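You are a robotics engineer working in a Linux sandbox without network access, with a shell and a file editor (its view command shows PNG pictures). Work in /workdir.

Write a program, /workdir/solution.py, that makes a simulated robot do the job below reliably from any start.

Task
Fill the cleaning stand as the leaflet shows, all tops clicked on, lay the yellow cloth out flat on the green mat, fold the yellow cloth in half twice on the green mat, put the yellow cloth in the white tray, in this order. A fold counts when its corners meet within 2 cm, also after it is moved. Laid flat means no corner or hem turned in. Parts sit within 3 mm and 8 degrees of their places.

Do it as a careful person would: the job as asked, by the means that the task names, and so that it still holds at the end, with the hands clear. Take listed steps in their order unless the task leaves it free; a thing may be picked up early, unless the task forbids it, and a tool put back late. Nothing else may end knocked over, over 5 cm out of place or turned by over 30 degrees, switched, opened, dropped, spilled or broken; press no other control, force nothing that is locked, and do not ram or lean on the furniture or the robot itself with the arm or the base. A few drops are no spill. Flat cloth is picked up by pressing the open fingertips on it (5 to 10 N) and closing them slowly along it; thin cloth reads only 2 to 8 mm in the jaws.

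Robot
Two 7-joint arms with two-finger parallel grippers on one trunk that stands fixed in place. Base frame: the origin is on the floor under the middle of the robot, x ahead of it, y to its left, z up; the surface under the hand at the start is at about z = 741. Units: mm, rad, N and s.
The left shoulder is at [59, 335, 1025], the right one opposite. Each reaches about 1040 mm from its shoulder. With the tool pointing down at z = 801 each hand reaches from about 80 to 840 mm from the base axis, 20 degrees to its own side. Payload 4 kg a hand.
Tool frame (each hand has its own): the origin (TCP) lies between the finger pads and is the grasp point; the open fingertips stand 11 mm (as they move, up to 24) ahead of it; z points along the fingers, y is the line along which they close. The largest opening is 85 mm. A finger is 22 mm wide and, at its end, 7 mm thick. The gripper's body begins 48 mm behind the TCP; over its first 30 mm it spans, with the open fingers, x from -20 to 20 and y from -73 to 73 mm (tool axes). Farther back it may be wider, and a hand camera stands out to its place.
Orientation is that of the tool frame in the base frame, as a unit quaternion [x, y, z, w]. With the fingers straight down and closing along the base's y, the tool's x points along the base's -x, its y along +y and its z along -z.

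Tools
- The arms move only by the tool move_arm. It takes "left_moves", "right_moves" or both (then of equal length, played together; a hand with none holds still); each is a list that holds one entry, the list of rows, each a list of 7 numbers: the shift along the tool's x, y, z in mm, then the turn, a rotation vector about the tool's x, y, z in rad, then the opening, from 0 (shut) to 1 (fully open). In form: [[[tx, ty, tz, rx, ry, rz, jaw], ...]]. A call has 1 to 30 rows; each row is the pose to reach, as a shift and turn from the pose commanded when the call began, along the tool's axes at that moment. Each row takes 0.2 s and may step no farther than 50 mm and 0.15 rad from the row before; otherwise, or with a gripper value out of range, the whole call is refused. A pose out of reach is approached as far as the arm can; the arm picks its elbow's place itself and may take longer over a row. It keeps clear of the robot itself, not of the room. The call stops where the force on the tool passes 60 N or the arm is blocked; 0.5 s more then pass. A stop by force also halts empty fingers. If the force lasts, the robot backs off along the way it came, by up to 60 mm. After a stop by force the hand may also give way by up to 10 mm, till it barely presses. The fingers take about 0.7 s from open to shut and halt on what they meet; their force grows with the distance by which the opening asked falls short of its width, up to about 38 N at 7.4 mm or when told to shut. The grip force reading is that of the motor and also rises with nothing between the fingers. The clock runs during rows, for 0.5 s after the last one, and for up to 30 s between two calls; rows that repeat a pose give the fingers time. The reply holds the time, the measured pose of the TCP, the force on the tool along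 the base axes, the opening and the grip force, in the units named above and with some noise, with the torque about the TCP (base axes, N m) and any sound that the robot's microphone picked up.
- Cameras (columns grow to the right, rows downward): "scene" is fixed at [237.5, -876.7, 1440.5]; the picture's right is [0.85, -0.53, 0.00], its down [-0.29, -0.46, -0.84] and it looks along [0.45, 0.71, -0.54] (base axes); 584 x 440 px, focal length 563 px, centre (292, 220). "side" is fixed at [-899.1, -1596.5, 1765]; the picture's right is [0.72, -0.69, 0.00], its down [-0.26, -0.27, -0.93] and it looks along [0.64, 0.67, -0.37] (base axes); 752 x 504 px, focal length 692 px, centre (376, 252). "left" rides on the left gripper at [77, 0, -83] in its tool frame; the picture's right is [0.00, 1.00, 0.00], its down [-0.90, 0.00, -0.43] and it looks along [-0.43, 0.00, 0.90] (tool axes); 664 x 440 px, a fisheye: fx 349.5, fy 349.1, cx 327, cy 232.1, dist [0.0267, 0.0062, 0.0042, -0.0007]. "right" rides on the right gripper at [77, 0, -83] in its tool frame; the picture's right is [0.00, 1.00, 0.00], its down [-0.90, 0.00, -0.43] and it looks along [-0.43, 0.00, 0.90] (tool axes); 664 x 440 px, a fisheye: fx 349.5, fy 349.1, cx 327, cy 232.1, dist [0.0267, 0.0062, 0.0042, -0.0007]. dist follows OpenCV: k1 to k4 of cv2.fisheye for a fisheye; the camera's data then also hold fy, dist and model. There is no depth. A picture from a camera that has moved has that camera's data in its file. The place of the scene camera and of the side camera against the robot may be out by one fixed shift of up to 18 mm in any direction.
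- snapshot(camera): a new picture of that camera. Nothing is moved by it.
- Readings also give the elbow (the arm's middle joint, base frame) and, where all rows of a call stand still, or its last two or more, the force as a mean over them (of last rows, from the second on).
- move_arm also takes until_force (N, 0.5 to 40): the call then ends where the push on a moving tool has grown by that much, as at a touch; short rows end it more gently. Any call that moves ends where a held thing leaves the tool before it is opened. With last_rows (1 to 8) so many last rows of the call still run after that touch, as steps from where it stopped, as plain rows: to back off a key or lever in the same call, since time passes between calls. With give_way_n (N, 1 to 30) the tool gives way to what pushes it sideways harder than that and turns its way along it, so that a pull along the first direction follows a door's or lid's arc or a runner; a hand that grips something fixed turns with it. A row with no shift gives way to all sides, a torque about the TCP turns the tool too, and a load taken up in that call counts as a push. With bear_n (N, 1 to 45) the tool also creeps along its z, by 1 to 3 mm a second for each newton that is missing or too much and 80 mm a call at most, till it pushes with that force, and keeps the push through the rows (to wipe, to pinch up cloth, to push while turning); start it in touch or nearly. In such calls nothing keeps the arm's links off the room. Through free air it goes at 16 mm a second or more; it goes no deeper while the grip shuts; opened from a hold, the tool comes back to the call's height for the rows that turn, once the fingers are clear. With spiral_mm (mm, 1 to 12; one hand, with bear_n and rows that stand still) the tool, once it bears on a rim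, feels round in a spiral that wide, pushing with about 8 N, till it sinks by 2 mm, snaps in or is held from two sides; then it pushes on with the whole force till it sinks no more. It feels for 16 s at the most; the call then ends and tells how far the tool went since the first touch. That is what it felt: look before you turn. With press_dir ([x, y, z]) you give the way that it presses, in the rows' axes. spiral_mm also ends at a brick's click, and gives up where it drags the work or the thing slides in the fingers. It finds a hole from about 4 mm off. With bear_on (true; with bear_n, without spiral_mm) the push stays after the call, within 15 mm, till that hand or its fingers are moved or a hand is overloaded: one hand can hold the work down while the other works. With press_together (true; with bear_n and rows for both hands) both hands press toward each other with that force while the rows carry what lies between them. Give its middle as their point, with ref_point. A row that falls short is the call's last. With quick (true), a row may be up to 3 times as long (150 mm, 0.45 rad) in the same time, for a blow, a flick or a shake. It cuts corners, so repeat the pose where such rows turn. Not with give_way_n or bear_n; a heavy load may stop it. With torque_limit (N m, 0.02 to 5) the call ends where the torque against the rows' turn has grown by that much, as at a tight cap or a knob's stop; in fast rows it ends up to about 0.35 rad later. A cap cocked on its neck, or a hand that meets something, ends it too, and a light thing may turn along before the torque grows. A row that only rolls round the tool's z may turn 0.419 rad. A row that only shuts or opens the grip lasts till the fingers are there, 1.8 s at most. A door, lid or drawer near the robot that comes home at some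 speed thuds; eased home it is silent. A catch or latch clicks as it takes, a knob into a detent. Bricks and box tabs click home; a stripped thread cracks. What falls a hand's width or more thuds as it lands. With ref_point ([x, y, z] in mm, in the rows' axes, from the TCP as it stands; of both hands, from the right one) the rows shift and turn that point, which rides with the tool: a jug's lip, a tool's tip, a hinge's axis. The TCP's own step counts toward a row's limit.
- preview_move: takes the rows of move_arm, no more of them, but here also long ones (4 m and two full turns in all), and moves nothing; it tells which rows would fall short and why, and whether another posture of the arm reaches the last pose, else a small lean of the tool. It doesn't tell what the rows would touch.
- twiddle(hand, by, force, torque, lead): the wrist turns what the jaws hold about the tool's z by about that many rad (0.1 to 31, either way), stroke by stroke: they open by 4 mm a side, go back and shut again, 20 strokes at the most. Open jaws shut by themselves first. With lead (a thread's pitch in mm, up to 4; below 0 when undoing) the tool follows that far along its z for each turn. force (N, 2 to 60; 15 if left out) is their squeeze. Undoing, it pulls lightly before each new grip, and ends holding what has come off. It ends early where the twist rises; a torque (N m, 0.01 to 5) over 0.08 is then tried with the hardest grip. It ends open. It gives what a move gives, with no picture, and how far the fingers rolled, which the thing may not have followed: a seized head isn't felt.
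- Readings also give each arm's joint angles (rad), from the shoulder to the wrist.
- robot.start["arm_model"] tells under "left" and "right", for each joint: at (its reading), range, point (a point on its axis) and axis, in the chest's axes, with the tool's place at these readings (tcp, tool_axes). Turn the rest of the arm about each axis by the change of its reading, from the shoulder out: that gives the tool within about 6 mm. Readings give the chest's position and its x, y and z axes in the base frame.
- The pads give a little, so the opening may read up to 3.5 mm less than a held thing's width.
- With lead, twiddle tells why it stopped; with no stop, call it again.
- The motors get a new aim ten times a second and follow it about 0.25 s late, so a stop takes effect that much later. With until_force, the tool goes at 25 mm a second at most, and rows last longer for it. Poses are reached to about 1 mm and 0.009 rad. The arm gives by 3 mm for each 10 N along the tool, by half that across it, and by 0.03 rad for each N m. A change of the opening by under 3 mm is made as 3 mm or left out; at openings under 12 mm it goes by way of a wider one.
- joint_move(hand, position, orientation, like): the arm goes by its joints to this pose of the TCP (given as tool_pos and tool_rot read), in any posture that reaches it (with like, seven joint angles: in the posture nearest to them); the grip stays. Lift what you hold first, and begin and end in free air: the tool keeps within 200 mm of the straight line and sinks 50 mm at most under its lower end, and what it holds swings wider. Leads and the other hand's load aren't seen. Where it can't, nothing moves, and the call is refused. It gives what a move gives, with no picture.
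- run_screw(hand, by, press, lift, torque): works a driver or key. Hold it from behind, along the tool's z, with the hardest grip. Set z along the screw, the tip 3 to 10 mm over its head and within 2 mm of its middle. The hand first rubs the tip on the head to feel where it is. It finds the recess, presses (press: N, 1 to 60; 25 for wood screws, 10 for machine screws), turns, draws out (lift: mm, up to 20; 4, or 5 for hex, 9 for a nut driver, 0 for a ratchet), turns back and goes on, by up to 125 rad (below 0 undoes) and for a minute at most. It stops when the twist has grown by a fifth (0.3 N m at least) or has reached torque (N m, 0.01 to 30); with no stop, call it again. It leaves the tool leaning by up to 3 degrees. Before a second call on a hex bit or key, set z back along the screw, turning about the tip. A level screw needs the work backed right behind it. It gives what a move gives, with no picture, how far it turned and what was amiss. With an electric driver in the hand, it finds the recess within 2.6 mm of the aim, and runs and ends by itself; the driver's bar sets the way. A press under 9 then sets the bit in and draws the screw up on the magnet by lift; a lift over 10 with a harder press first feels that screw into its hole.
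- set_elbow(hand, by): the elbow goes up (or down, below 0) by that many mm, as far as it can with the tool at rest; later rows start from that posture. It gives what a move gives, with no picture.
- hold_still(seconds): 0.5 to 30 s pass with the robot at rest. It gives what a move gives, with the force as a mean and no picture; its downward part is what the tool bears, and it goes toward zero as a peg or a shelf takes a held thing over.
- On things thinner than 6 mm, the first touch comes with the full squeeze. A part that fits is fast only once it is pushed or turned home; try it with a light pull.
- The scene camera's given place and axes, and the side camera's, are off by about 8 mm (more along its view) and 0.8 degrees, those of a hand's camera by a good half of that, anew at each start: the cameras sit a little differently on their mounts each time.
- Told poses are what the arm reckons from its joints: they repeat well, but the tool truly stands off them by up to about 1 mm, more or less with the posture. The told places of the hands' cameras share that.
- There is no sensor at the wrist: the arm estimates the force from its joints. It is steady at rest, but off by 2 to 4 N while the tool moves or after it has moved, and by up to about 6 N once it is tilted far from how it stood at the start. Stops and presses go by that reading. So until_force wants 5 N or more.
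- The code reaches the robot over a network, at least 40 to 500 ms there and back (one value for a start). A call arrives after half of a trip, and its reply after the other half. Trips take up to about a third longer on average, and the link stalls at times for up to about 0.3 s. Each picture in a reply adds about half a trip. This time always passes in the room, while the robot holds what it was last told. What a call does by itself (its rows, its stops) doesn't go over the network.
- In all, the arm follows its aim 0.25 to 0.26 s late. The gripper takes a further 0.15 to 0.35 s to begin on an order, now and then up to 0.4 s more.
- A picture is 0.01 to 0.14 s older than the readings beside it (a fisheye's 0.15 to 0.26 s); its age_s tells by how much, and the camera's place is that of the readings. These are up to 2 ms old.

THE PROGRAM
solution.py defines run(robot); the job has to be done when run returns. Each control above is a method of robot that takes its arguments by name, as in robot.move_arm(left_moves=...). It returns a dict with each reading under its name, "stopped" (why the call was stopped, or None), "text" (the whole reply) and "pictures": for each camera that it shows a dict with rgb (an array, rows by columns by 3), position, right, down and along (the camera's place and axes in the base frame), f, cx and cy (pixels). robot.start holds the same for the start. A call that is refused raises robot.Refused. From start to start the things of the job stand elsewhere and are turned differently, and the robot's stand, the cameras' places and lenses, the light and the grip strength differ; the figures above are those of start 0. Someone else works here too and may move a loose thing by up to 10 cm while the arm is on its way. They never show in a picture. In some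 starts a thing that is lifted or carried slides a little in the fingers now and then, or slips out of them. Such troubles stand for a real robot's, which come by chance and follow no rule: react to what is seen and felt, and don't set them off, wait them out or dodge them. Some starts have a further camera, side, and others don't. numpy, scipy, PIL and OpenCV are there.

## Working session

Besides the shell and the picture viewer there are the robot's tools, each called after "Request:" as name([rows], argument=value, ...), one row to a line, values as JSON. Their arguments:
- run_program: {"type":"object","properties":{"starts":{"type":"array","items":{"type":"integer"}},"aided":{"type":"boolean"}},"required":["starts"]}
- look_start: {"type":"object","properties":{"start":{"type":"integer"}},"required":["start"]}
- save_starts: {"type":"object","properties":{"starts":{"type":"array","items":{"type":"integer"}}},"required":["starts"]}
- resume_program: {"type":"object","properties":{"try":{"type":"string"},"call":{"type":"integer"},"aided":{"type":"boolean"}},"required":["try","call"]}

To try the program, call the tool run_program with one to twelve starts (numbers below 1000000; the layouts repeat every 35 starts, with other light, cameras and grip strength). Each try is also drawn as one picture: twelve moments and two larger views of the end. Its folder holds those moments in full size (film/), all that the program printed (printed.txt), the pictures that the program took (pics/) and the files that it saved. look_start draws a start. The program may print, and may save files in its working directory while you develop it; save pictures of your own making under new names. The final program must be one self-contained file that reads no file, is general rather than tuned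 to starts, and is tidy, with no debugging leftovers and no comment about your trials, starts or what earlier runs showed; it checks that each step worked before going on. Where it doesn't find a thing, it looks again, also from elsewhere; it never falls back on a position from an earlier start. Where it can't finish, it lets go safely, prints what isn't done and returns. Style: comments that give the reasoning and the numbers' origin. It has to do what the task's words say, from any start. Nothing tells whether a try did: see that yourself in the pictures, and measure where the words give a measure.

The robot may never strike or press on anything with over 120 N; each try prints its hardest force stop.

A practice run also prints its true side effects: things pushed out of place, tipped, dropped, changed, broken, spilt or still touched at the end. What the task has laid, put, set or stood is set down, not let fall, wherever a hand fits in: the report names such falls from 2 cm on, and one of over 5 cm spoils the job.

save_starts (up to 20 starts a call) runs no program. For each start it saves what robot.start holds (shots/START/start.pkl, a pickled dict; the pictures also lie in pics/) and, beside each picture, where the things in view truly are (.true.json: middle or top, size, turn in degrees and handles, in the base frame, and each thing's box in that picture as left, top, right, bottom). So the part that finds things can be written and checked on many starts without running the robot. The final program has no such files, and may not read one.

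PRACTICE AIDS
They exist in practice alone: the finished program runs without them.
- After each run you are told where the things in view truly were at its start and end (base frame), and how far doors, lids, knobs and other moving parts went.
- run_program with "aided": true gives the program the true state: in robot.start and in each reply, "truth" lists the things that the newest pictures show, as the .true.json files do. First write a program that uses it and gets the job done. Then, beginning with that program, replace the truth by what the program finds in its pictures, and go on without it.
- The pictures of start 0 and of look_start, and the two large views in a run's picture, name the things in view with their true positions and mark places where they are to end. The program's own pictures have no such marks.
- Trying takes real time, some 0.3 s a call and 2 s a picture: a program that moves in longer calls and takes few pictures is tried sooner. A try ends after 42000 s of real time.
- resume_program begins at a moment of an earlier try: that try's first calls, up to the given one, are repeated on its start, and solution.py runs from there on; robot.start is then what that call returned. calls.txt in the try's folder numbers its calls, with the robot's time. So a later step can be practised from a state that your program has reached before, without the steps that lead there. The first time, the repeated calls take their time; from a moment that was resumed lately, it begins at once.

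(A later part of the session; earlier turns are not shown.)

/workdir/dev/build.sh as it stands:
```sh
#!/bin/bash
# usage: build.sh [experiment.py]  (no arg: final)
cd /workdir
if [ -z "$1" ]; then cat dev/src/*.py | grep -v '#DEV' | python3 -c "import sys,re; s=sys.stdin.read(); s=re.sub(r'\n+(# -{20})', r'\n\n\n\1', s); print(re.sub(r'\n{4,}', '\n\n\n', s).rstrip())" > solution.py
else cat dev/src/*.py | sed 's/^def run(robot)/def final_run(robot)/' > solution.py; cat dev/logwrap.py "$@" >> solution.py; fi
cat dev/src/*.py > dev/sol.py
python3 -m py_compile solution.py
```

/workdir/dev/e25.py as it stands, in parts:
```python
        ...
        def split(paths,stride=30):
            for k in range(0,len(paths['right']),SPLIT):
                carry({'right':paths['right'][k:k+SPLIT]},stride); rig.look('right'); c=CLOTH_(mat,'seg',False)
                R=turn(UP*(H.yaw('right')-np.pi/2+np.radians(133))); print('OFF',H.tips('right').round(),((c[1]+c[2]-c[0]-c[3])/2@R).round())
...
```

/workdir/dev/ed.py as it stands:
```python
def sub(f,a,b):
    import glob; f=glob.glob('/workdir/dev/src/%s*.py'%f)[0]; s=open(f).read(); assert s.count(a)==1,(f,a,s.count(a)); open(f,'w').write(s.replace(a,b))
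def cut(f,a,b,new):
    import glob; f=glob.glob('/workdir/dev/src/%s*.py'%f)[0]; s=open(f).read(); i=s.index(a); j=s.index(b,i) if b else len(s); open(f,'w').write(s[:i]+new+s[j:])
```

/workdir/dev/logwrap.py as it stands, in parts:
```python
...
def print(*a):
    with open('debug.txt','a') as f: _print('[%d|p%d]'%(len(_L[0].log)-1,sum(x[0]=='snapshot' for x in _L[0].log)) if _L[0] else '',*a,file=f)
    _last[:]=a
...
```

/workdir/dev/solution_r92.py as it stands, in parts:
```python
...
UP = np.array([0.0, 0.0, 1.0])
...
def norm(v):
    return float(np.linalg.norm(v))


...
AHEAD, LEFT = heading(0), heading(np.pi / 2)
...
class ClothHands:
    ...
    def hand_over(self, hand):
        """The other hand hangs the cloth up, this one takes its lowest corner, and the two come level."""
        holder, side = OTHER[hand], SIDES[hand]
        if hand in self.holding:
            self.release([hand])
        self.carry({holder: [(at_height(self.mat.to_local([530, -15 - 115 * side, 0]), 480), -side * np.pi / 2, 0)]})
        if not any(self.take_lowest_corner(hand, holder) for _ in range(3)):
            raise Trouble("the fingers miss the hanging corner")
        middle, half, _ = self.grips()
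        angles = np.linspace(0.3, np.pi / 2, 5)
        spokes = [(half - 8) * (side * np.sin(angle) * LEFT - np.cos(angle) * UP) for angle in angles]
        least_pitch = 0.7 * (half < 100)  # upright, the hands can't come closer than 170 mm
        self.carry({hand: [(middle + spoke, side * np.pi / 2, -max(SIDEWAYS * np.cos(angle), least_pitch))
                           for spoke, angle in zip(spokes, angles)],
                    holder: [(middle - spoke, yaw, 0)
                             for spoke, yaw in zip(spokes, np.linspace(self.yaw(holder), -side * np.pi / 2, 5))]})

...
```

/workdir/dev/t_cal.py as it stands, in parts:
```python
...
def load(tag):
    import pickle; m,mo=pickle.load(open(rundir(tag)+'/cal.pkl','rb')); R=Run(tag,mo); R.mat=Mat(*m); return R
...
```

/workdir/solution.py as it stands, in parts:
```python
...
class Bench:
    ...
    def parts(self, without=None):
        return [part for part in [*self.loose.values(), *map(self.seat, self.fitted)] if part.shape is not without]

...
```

View /workdir/view/a.png

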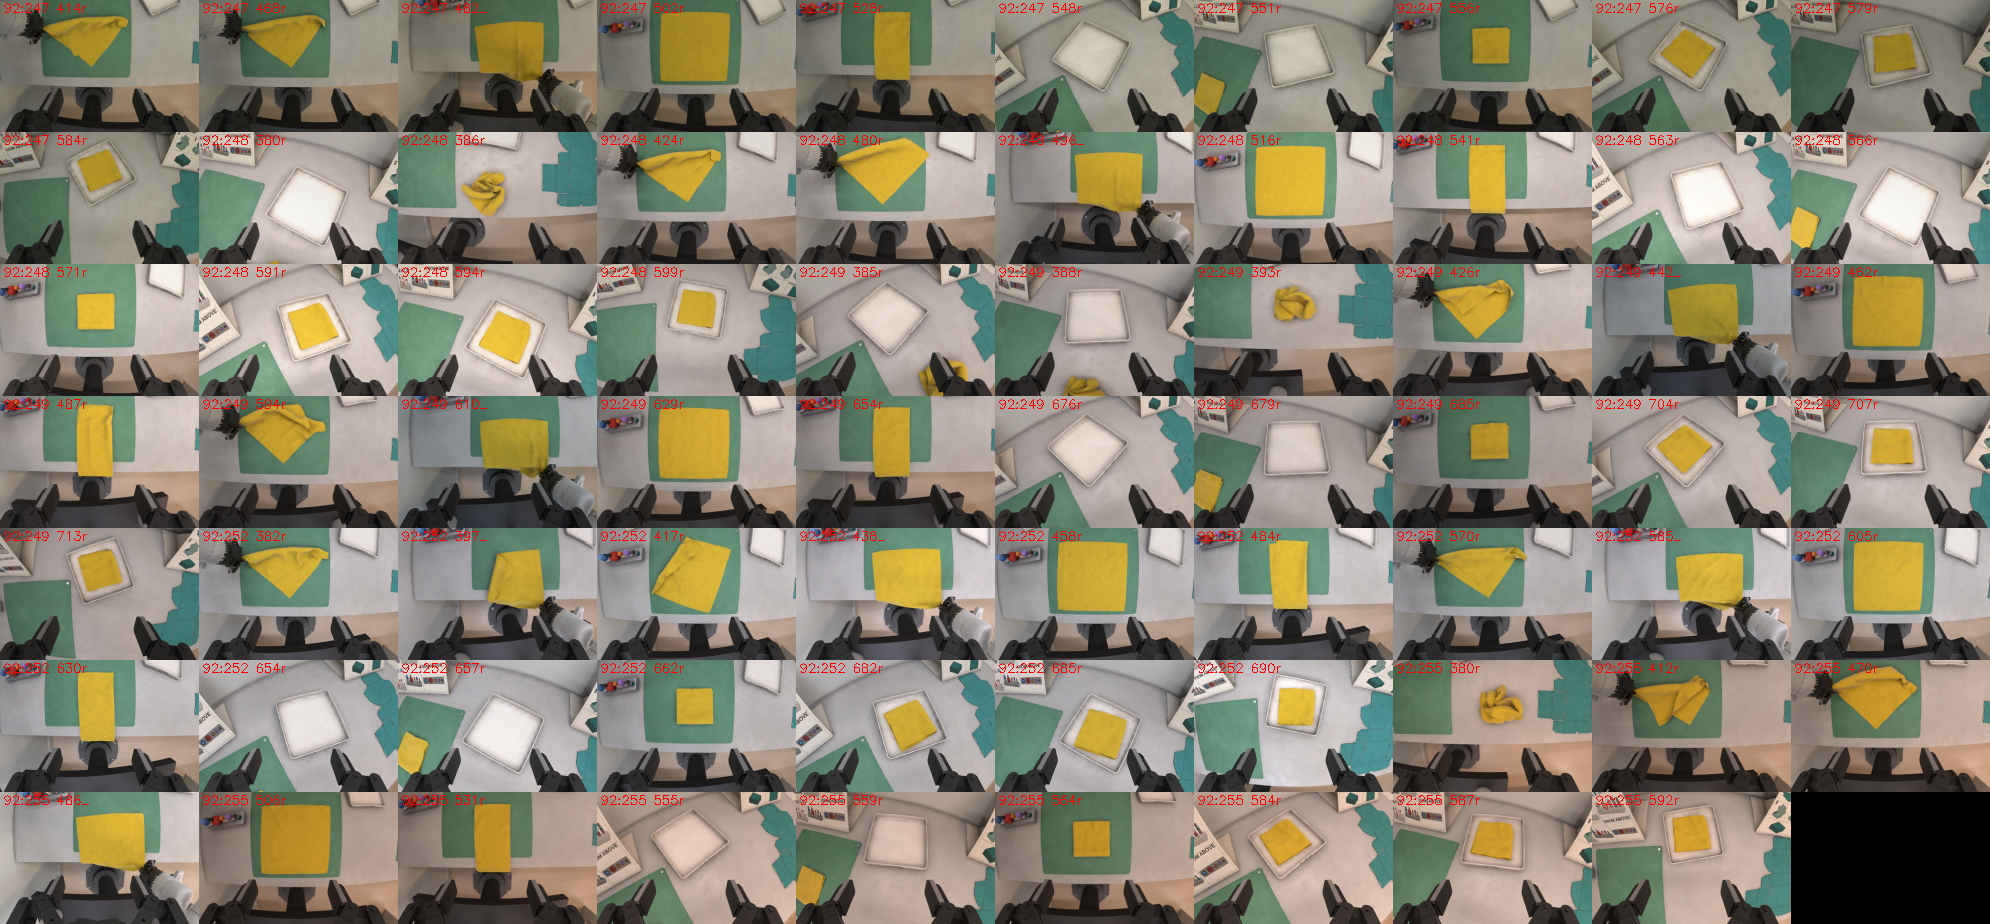

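```bash
cd /workdir && python3 - <<'E'
import cv2,numpy as np
fs=['249/pics/462_right','249/pics/487_right','252/pics/458_right','252/pics/484_right','253/pics/1238_right','253/pics/1265_right','253/pics/1287_right','253/pics/1292_right']
T=[]
for f in fs:
    im=cv2.imread('runs/092_start'+f+'.png')[0:330,165:495].astype(np.float32)
    im=cv2.resize(im,None,fx=1.5,fy=1.5,interpolation=cv2.INTER_CUBIC); d=im-cv2.GaussianBlur(im,(0,0),5)
    im=np.clip(im+1.5*d*(np.abs(d).max(2,keepdims=True)<25),0,255).astype(np.uint8); cv2.putText(im,f,(3,14),0,0.5,(0,0,255),1); T.append(im)
cv2.imwrite('view/a.png',np.vstack([np.hstack(T[:4]),np.hstack(T[4:])]))
E
```

```text
(no output)
```

View /workdir/view/a.png

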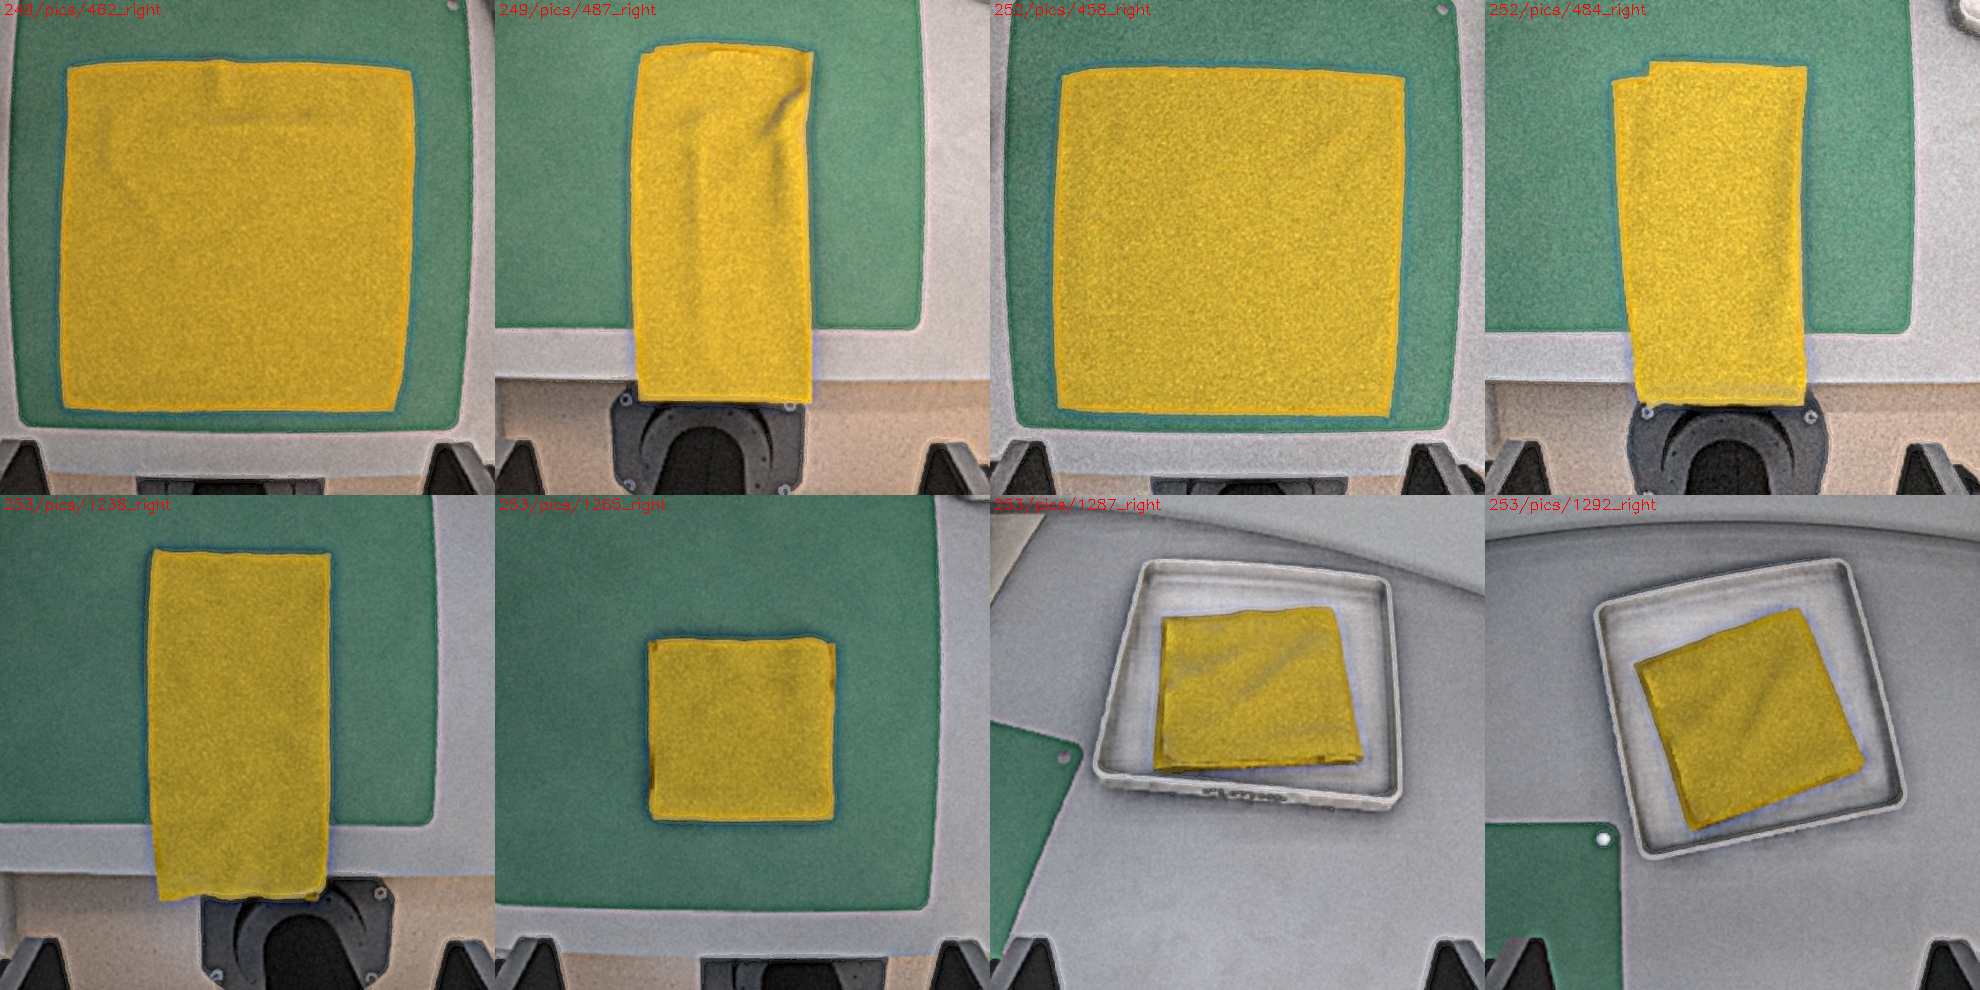

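```bash
cd /workdir/dev && python3 - <<'E'
from ed import *
sub('75','''        spokes = [(half - 8) * (side * np.sin(angle) * LEFT - np.cos(angle) * UP) for angle in angles]
        least_pitch = 0.7 * (half < 100)  # upright, the hands can't come closer than 170 mm
''','''        # The cloth needs slack to bend round the fingertips; a short, thick bunch has no give of its own.
        radius = half - np.interp(half, [100, 135], [18, 8])
        spokes = [radius * (side * np.sin(angle) * LEFT - np.cos(angle) * UP) for angle in angles]
        least_pitch = 0.7 * (radius < 92)  # upright, the hands can't come closer than 170 mm
''')
E
cd /workdir; cat dev/src/40_partmodel.py dev/src/50_stand.py | grep -v '#DEV'
```

```text
# ---------------------------------------------------------------- the parts and how they look

class Shape:
    """A solid of revolution. The profile runs from the middle of the foot round to the
    middle of the top as (height, radius, paint of the stretch that ends there)."""

    def __init__(self, name, mark, grip, profile, rest_pitch=0.0):
        self.name, self.profile = name, profile
        self.mark_paint, self.mark_height = mark  # what gives it away in a picture
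        self.grip = grip  # the fingertips reach down to this height above the foot
        self.rest_pitch = rest_pitch  # how far the axis points up when it lies
        self.height = max(z for z, _, _ in profile)
        self.radius = max(r for _, r, _ in profile)
        self.paints = sorted({paint for _, _, paint in profile if paint})
        self.coarse, self.fine = self.skin(350), self.skin(3000)

    def skin(self, count):
        """About that many even surface points: places, normals scaled by area, paints."""
        stretches = list(zip(self.profile, self.profile[1:]))
        area = sum(np.pi * (a[1] + b[1]) * np.hypot(b[0] - a[0], b[1] - a[1]) for a, b in stretches)
        pitch, places, normals, paints = np.sqrt(area / count), [], [], []
        for (z0, r0, _), (z1, r1, paint) in stretches:
            length = np.hypot(z1 - z0, r1 - r0)
            rings = int(np.ceil(length / pitch))
            for share in (np.arange(rings) + 0.5) / rings:
                z, r = z0 + share * (z1 - z0), r0 + share * (r1 - r0)
                around = max(6, int(2 * np.pi * r / pitch))
                for k in range(around if paint else 0):
                    out = heading(2 * np.pi * k / around + z)
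                    places.append(out * r + UP * z)
                    normals.append((out * (z1 - z0) + UP * (r0 - r1)) * 2 * np.pi * r / around / rings)
                    paints.append(self.paints.index(paint))
        return np.array(places), np.array(normals), np.array(paints)


# Measured in pictures of the calibrated hand camera, to about half a millimetre.
SPRAY = Shape("spray bottle", ("blue", 55), 35, [
    (0, 0, None), (0, 17, "blue"), (24, 17, "blue"), (50, 17, "white"), (58, 17, "blue"), (64, 15.5, "blue"),
    (66, 9.8, "blue"), (76, 9.8, "white"), (76, 6.2, "white"), (88, 6.2, "white"), (88, 0, "white")])
BULB = Shape("blower bulb", ("red", 46), 35, [
    (0, 0, None), (0, 14, "red"), (23, 14, "red"), (31, 19.3, "red"), (39, 21.8, "red"), (46, 22.5, "red"),
    (54, 21.6, "red"), (62, 18.5, "red"), (68, 14, "red"), (72.5, 8, "red"), (73, 4.2, "red"),
    (81, 4.2, "black"), (81, 0, "black")], rest_pitch=0.19)
GLUE = Shape("glue remover", ("band", 40), 30, [
    (0, 0, None), (0, 12, "white"), (39, 12, "white"), (42, 12, "band"), (47, 12, "white"), (52, 7, "white"),
    (57, 6, "white"), (68, 1.5, "white"), (68, 0, "white")])
TUBE = Shape("swab tube", ("purple", 54), 35, [
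    (0, 0, None), (0, 10, "purple"), (24, 10, "purple"), (48, 10, "white"), (60, 10, "purple"),
    (60, 8.3, "purple"), (67, 8.3, "white"), (74, 6, "white"), (74, 0, "white")])
BRUSH = Shape("lens brush", ("brown", 64), 30, [
    (0, 0, None), (0, 8, "teal"), (41, 8, "teal"), (51, 8, None), (51, 6.5, None), (66, 8, "brown"),
    (69, 5, "brown"), (69, 0, "brown")])
SPRAY_CAP = Shape("spray cap", ("blue", 18), 6, [
    (0, 0, None), (0, 12.4, "blue"), (24, 12.4, "blue"), (26, 11, "blue"), (26, 0, "blue")])
NOZZLE = Shape("blower nozzle", ("black", 10), 3, [
    (0, 0, None), (0, 8, "black"), (14, 8, "black"), (14.5, 6.5, "black"), (26, 2.5, "black"),
    (43, 1.5, "black"), (43, 0, "black")])
DROPPER_CAP = Shape("dropper cap", ("orange", 14), 4, [
    (0, 0, None), (0, 8.5, "orange"), (20, 8.5, "orange"), (21, 7.5, "orange"),
    (21, 0, "orange")])
SWAB_CAP = Shape("swab cap", ("purple", 12), 4, [
    (0, 0, None), (0, 10.5, "purple"), (16.5, 10.5, "purple"), (18, 9.3, "purple"),
    (18, 0, "purple")])

# The leaflet: these go into the holes in this order, from the widest to the narrowest,
# and then the tops go on.
BODIES = [SPRAY, BULB, GLUE, TUBE, BRUSH]
# For each top: its body, the height of its foot on that body once it has clicked, and the
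# length of the tight stretch before the click (both by touch).
TOPS = {SPRAY_CAP: (SPRAY, 66.0, 1.3), SWAB_CAP: (TUBE, 60.0, 1.3), DROPPER_CAP: (GLUE, 52.0, 1.5),
        NOZZLE: (BULB, 73.0, 6.5)}
CAPS = (SPRAY_CAP, SWAB_CAP, DROPPER_CAP)


def axes_along(axis):
    """A frame whose z is the given unit vector."""
    x = unit(np.cross([0.1, 0.3, 0.2], axis))
    return np.column_stack([x, np.cross(axis, x), axis])


class Part:
    """A shape at a place: the middle of its foot, and its axis from foot to top."""

    def __init__(self, shape, foot, axis=UP):
        self.shape, self.foot, self.axis = shape, np.asarray(foot, float), np.asarray(axis, float)
        self.middle = self.at(shape.height / 2)
        self.upright = self.axis[2] > 0.9
        self.lying = abs(self.axis[2]) < 0.5

    def at(self, height):
        return self.foot + height * self.axis

    def cloud(self):
        return self.foot + self.shape.coarse[0] @ axes_along(self.axis).T

    def lowest(self):
        level = norm(self.axis[:2])
        return min(self.at(z)[2] - r * level for z, r, _ in self.shape.profile)

    def endwise(self, rot):
        """Whether the fingers of a tool with these axes close on its ends."""
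        return abs(rot[:, 1] @ self.axis) > 0.7

    def width(self, rot):
        return self.shape.height if self.endwise(rot) else 2 * self.shape.radius

    def moved(self, shift, spin=(0.0, 0.0, 0.0)):
        """Shifted, and turned about its middle."""
        axis = turn(spin) @ self.axis
        return Part(self.shape, self.middle + shift - axis * self.shape.height / 2, axis)

    def carried(self, old, new):
        """Where it is after riding with a tool from one pose to another."""
        rot = new[1] @ old[1].T
        return Part(self.shape, new[0] + rot @ (self.foot - old[0]), rot @ self.axis)

    def reversed(self):
        return Part(self.shape, self.at(self.shape.height), -self.axis)

    def resting_on(self, z):
        return self.moved(UP * (z - self.lowest()))


# ---------------------------------------------------------------- the stand

# Each body's hole: distance from the stand's middle toward its narrow end, and radius.
HOLES = {SPRAY: (-77.5, 18.0), BULB: (-23.5, 15.0), GLUE: (24.0, 13.0), TUBE: (57.5, 11.0), BRUSH: (87.5, 9.0)}
STAND_LENGTH, STAND_WIDTH, STAND_HEIGHT, HOLE_DEPTH = 212.0, 56.0, 30.0, 22.0


class Stand:
    """The middle of the stand's top face, and the yaw from its wide to its narrow end."""

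    def __init__(self, top, yaw):
        self.top, self.yaw = top, yaw

    def hole(self, shape):
        return self.top + HOLES[shape][0] * heading(self.yaw)

    def cloud(self):
        block = np.mgrid[-0.5:0.5:28j, -0.5:0.5:8j, -1:0:3j].reshape(3, -1).T
        return self.top + block * [STAND_LENGTH, STAND_WIDTH, STAND_HEIGHT] @ turn(UP * self.yaw).T


def ring(radius, count):
    return radius * np.array([heading(2 * np.pi * k / count) for k in range(count)])


def shifted(image, offset):
    """The image whose every pixel shows what lay `offset` (columns, rows) away from it."""
    return cv2.warpAffine(image, np.float32([[1, 0, -offset[0]], [0, 1, -offset[1]]]), image.shape[::-1])


def search_stand(views, mat):
    """Find the row of five places that each show an empty hole or the body that belongs
    there. Returns the stand, to about 2 mm, and how well it fits (1 at best)."""
    pitch = 2.0
    grid = bench_grid(mat, pitch) + UP * STAND_HEIGHT
    fingers = [view.own_fingers() for view in views]
    light = seen_from_above(views, [np.log(view.value + 0.05) for view in views], fingers, grid)
    signs = {}
    for shape, (_, radius) in HOLES.items():
        # A hole is darker than the top face nearly all the way round.
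        steps = [shifted(light, out * (radius + 3) / pitch) - shifted(light, out * (radius - 3) / pitch)
                 for out in ring(1, 12)]
        marks = [np.maximum(paint_map(view, shape.mark_paint), 0) for view in views]
        paint = seen_from_above(views, marks, fingers, grid + UP * (shape.mark_height - HOLE_DEPTH))
        paint = cv2.GaussianBlur(paint, (0, 0), 0.8 * shape.radius / pitch)
        signs[shape] = np.maximum(np.tanh(np.sort(steps, axis=0)[2] / 0.3), 0.8 * paint / max(paint.max(), 0.03))
    best = (-1.0, None)
    for yaw in np.arange(-np.pi, np.pi, 0.02):
        total = sum(shifted(sign, HOLES[shape][0] * heading(yaw) / pitch) for shape, sign in signs.items())
        if total.max() > best[0]:
            best = (total.max(), Stand(grid.reshape(-1, 3)[np.argmax(total)], mat.yaw + yaw))
    return best[1], best[0] / len(HOLES)


def measure_hole(view, centre, radius, unknown):
    """The middle of an empty hole within 4 mm of `centre`, from its rim; None if not seen."""
    outward, light = ring(1, 48), np.log(view.value + 0.05)
    for search in (5.0, 2.5):
        offsets = np.arange(-search - 1, search + 1.1, 0.25)
        pixels = view.project(centre + outward[:, None] * (radius + offsets)[:, None])
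        clear = (view.inside(pixels) & (sample(unknown.astype(np.float32), pixels) < 0.5)).all(axis=1)
        shift, slope = peak_offsets(ndimage.gaussian_filter1d(sample(light, pixels), 2.0, axis=1, order=1), offsets)
        good = clear & (slope > 0.02)
        if good.sum() < 26:
            return None
        terms = np.column_stack([outward[good, :2], np.ones(good.sum())])
        fit = least_squares(lambda v: terms @ v - shift[good], np.zeros(3), loss="soft_l1", f_scale=0.3)
        centre = centre + [*fit.x[:2], 0]
    return centre if abs(fit.x[2] + 0.3) < 1.0 and np.sum(np.abs(fit.fun) < 0.7) >= 24 else None
```

```bash
cd /workdir/dev && cat > t_short.py <<'E'
import glob,re,pickle,numpy as np
for d in sorted(glob.glob('/workdir/runs/0[789]*_*')):
    try: L=pickle.load(open(d+'/log.pkl','rb')); T=open(d+'/debug.txt').read().split('\n')
    except Exception: continue
    for k,l in enumerate(T):
        if (m:=re.match(r'\[(\d+)\|p\d+\] chord ([\d.]+)',l)) and float(m[2])<205:
            c=int(m[1]); r=L[c+1][2]
            if 'left_contact_force' not in r: continue
            print(d[-12:],c,'chord %.0f'%float(m[2]),'tcp apart %.0f'%np.linalg.norm(np.subtract(r['left_tool_pos'],r['right_tool_pos'])),'pull %.1f'%((r['right_contact_force'][1]-r['left_contact_force'][1])/2),r['left_opening'],r['right_opening'],[x for x in r['text'].split('\n') if not re.match(r'(left|right|time|chest)',x)][:2])
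E
python3 t_short.py | cut -c1-260
```

```text
/074_start68 444 chord 166 tcp apart 163 pull 2.2 3.3 2.3 []
/074_start95 518 chord 176 tcp apart 176 pull -0.2 2.6 2.6 []
/074_start95 593 chord 147 tcp apart 146 pull -0.3 38.0 3.3 []
/075_start91 402 chord 167 tcp apart 159 pull 7.8 2.0 2.4 []
/088_start74 393 chord 186 tcp apart 173 pull 9.3 3.6 2.1 []
089_start153 906 chord 163 tcp apart 162 pull 1.2 2.1 4.8 []
089_start156 630 chord 137 tcp apart 135 pull 2.7 2.8 2.8 []
090_start181 569 chord 196 tcp apart 196 pull -1.4 2.9 7.5 []
090_start196 498 chord 167 tcp apart 159 pull 5.8 2.0 2.3 []
090_start207 561 chord 201 tcp apart 187 pull 1.6 2.2 1.9 []
091_start159 586 chord 191 tcp apart 177 pull 12.8 3.6 1.9 []
091_start159 812 chord 167 tcp apart 146 pull 17.6 4.0 1.9 []
091_start159 865 chord 167 tcp apart 165 pull 1.1 2.4 2.4 []
091_start159 1312 chord 169 tcp apart 163 pull 4.8 2.4 1.9 []
091_start231 442 chord 164 tcp apart 156 pull 5.1 3.4 2.3 []
091_start235 1013 chord 203 tcp apart 186 pull 1.7 3.0 2.2 []
091_start235 1036 chord 196 tcp apart 195 pull 0.1 3.0 2.2 []
```

```bash
cd /workdir/dev && python3 - <<'E'
from ed import *
sub('75','''        # The cloth needs slack to bend round the fingertips; a short, thick bunch has no give of its own.
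        radius = half - np.interp(half, [100, 135], [18, 8])
''','''        # Slack lets the cloth bend round the fingertips. A short bunch has no give and
        # needs more of it, as far as the hands' least distance of 120 mm allows.
        radius = half - np.interp(half, [68, 85, 135], [8, 18, 8])
''')
sub('50','''# Each body's hole: distance from the stand's middle toward its narrow end, and radius.
''','''# Measured like the parts. Each body's hole: distance from the stand's middle toward its narrow end, and radius.
''')
E
cd /workdir && dev/build.sh && python3 dev/unused.py | grep -v "methods \[\]" | cut -c1-100; grep -nE "^[A-Z_, ]+ = " solution.py | cut -c1-200
```

```text
unused top []
unread attrs []
['trial, errors = apply(values)[0], []', 'seen, eye = trial.to_local(view.on_plane(pixels, trial.z))
11:HANDS = ("left", "right")
12:UP = np.array([0.0, 0.0, 1.0])
13:FULL_OPENING = 85.0
81:HAND_CAMERA = np.array([77.0, 0.0, -83.0])
101:HAND_BOXES = np.array([[[-40, -40, -200], [40, 40, -95]], [[-48, -48, -330], [48, 48, -200]],
225:ASIDE = {"left": 0.0, "right": 0.3}  # when both hands work together, the right elbow makes room for the left wrist
510:MAT_THICKNESS = 2.0
513:BENCH_FRONT, BENCH_LEFT, WALL, LEAFLET = -244.0, 528.0, 551.0, 210.0
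671:SPRAY = Shape("spray bottle", ("blue", 55), 35, [
674:BULB = Shape("blower bulb", ("red", 46), 35, [
678:GLUE = Shape("glue remover", ("band", 40), 30, [
681:TUBE = Shape("swab tube", ("purple", 54), 35, [
684:BRUSH = Shape("lens brush", ("brown", 64), 30, [
687:SPRAY_CAP = Shape("spray cap", ("blue", 18), 6, [
689:NOZZLE = Shape("blower nozzle", ("black", 10), 3, [
692:DROPPER_CAP = Shape("dropper cap", ("orange", 14), 4, [
695:SWAB_CAP = Shape("swab cap", ("purple", 12), 4, [
701:BODIES = [SPRAY, BULB, GLUE, TUBE, BRUSH]
704:TOPS = {SPRAY_CAP: (SPRAY, 66.0, 1.3), SWAB_CAP: (TUBE, 60.0, 1.3), DROPPER_CAP: (GLUE, 52.0, 1.5),
706:CAPS = (SPRAY_CAP, SWAB_CAP, DROPPER_CAP)
761:HUES = {"grey": (0, 0.0), "mat": (153, 0.32), "blue": (218, 0.5), "red": (3, 0.68), "purple": (265, 0.38),
763:CHROMA = {paint: saturation * np.exp(1j * np.radians(hue)) for paint, (hue, saturation) in HUES.items()}
925:HOLES = {SPRAY: (-77.5, 18.0), BULB: (-23.5, 15.0), GLUE: (24.0, 13.0), TUBE: (57.5, 11.0), BRUSH: (87.5, 9.0)}
926:STAND_LENGTH, STAND_WIDTH, STAND_HEIGHT, HOLE_DEPTH = 212.0, 56.0, 30.0, 22.0
995:TOOL_FRAME = (np.zeros(3), np.eye(3))
1123:TIPPING = (np.radians(55), np.radians(-35))
1124:FINGER_GAPS = (7.0, 3.5)  # on each side of a part while the fingers pass it: usual, and in a tight spot
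1125:HIGH = 210.0  # a height of the TCP from which the arm can swing freely over the filled stand
1472:CLOTH = 297.0  # its side when it lies relaxed; it can be pushed together by some per cent
1473:TRAY, TRAY_RIM = 212.0, 23.0  # the side of the tray's rim, and its height over the mat
1673:SIDES = {"left": 1, "right": -1}
1674:OTHER = {"left": "right", "right": "left"}
1675:AHEAD, LEFT = heading(0), heading(np.pi / 2)
1676:SIDEWAYS = 1.35  # the pitch of a hand that reaches for hanging cloth
1677:LAYER = 0.9  # the cloth's thickness under a fingertip
1678:THINNEST = 0.5  # empty jaws read less
1679:TWO_LAYERS, EIGHT_LAYERS = 3.0, 5.0  # openings that hold them with about 3 and 13 N; crushed, they would pucker
1680:PINCH = 50.0  # the fingers gather this much cloth; less gives no fold that they can hold
1987:MARGIN = 14.0  # from the middle of a finger to the cloth's edge beside it: half its width and 3 mm
1988:OVERHANG = 25.0  # enough of the strip beyond the bench's edge to be gripped; more would droop too far
1989:CLOTH_STEPS = 40  # five will do when all goes well
1990:STRIP_Y = -40.0  # where the strip is laid: the left hand stays well off the stand
```

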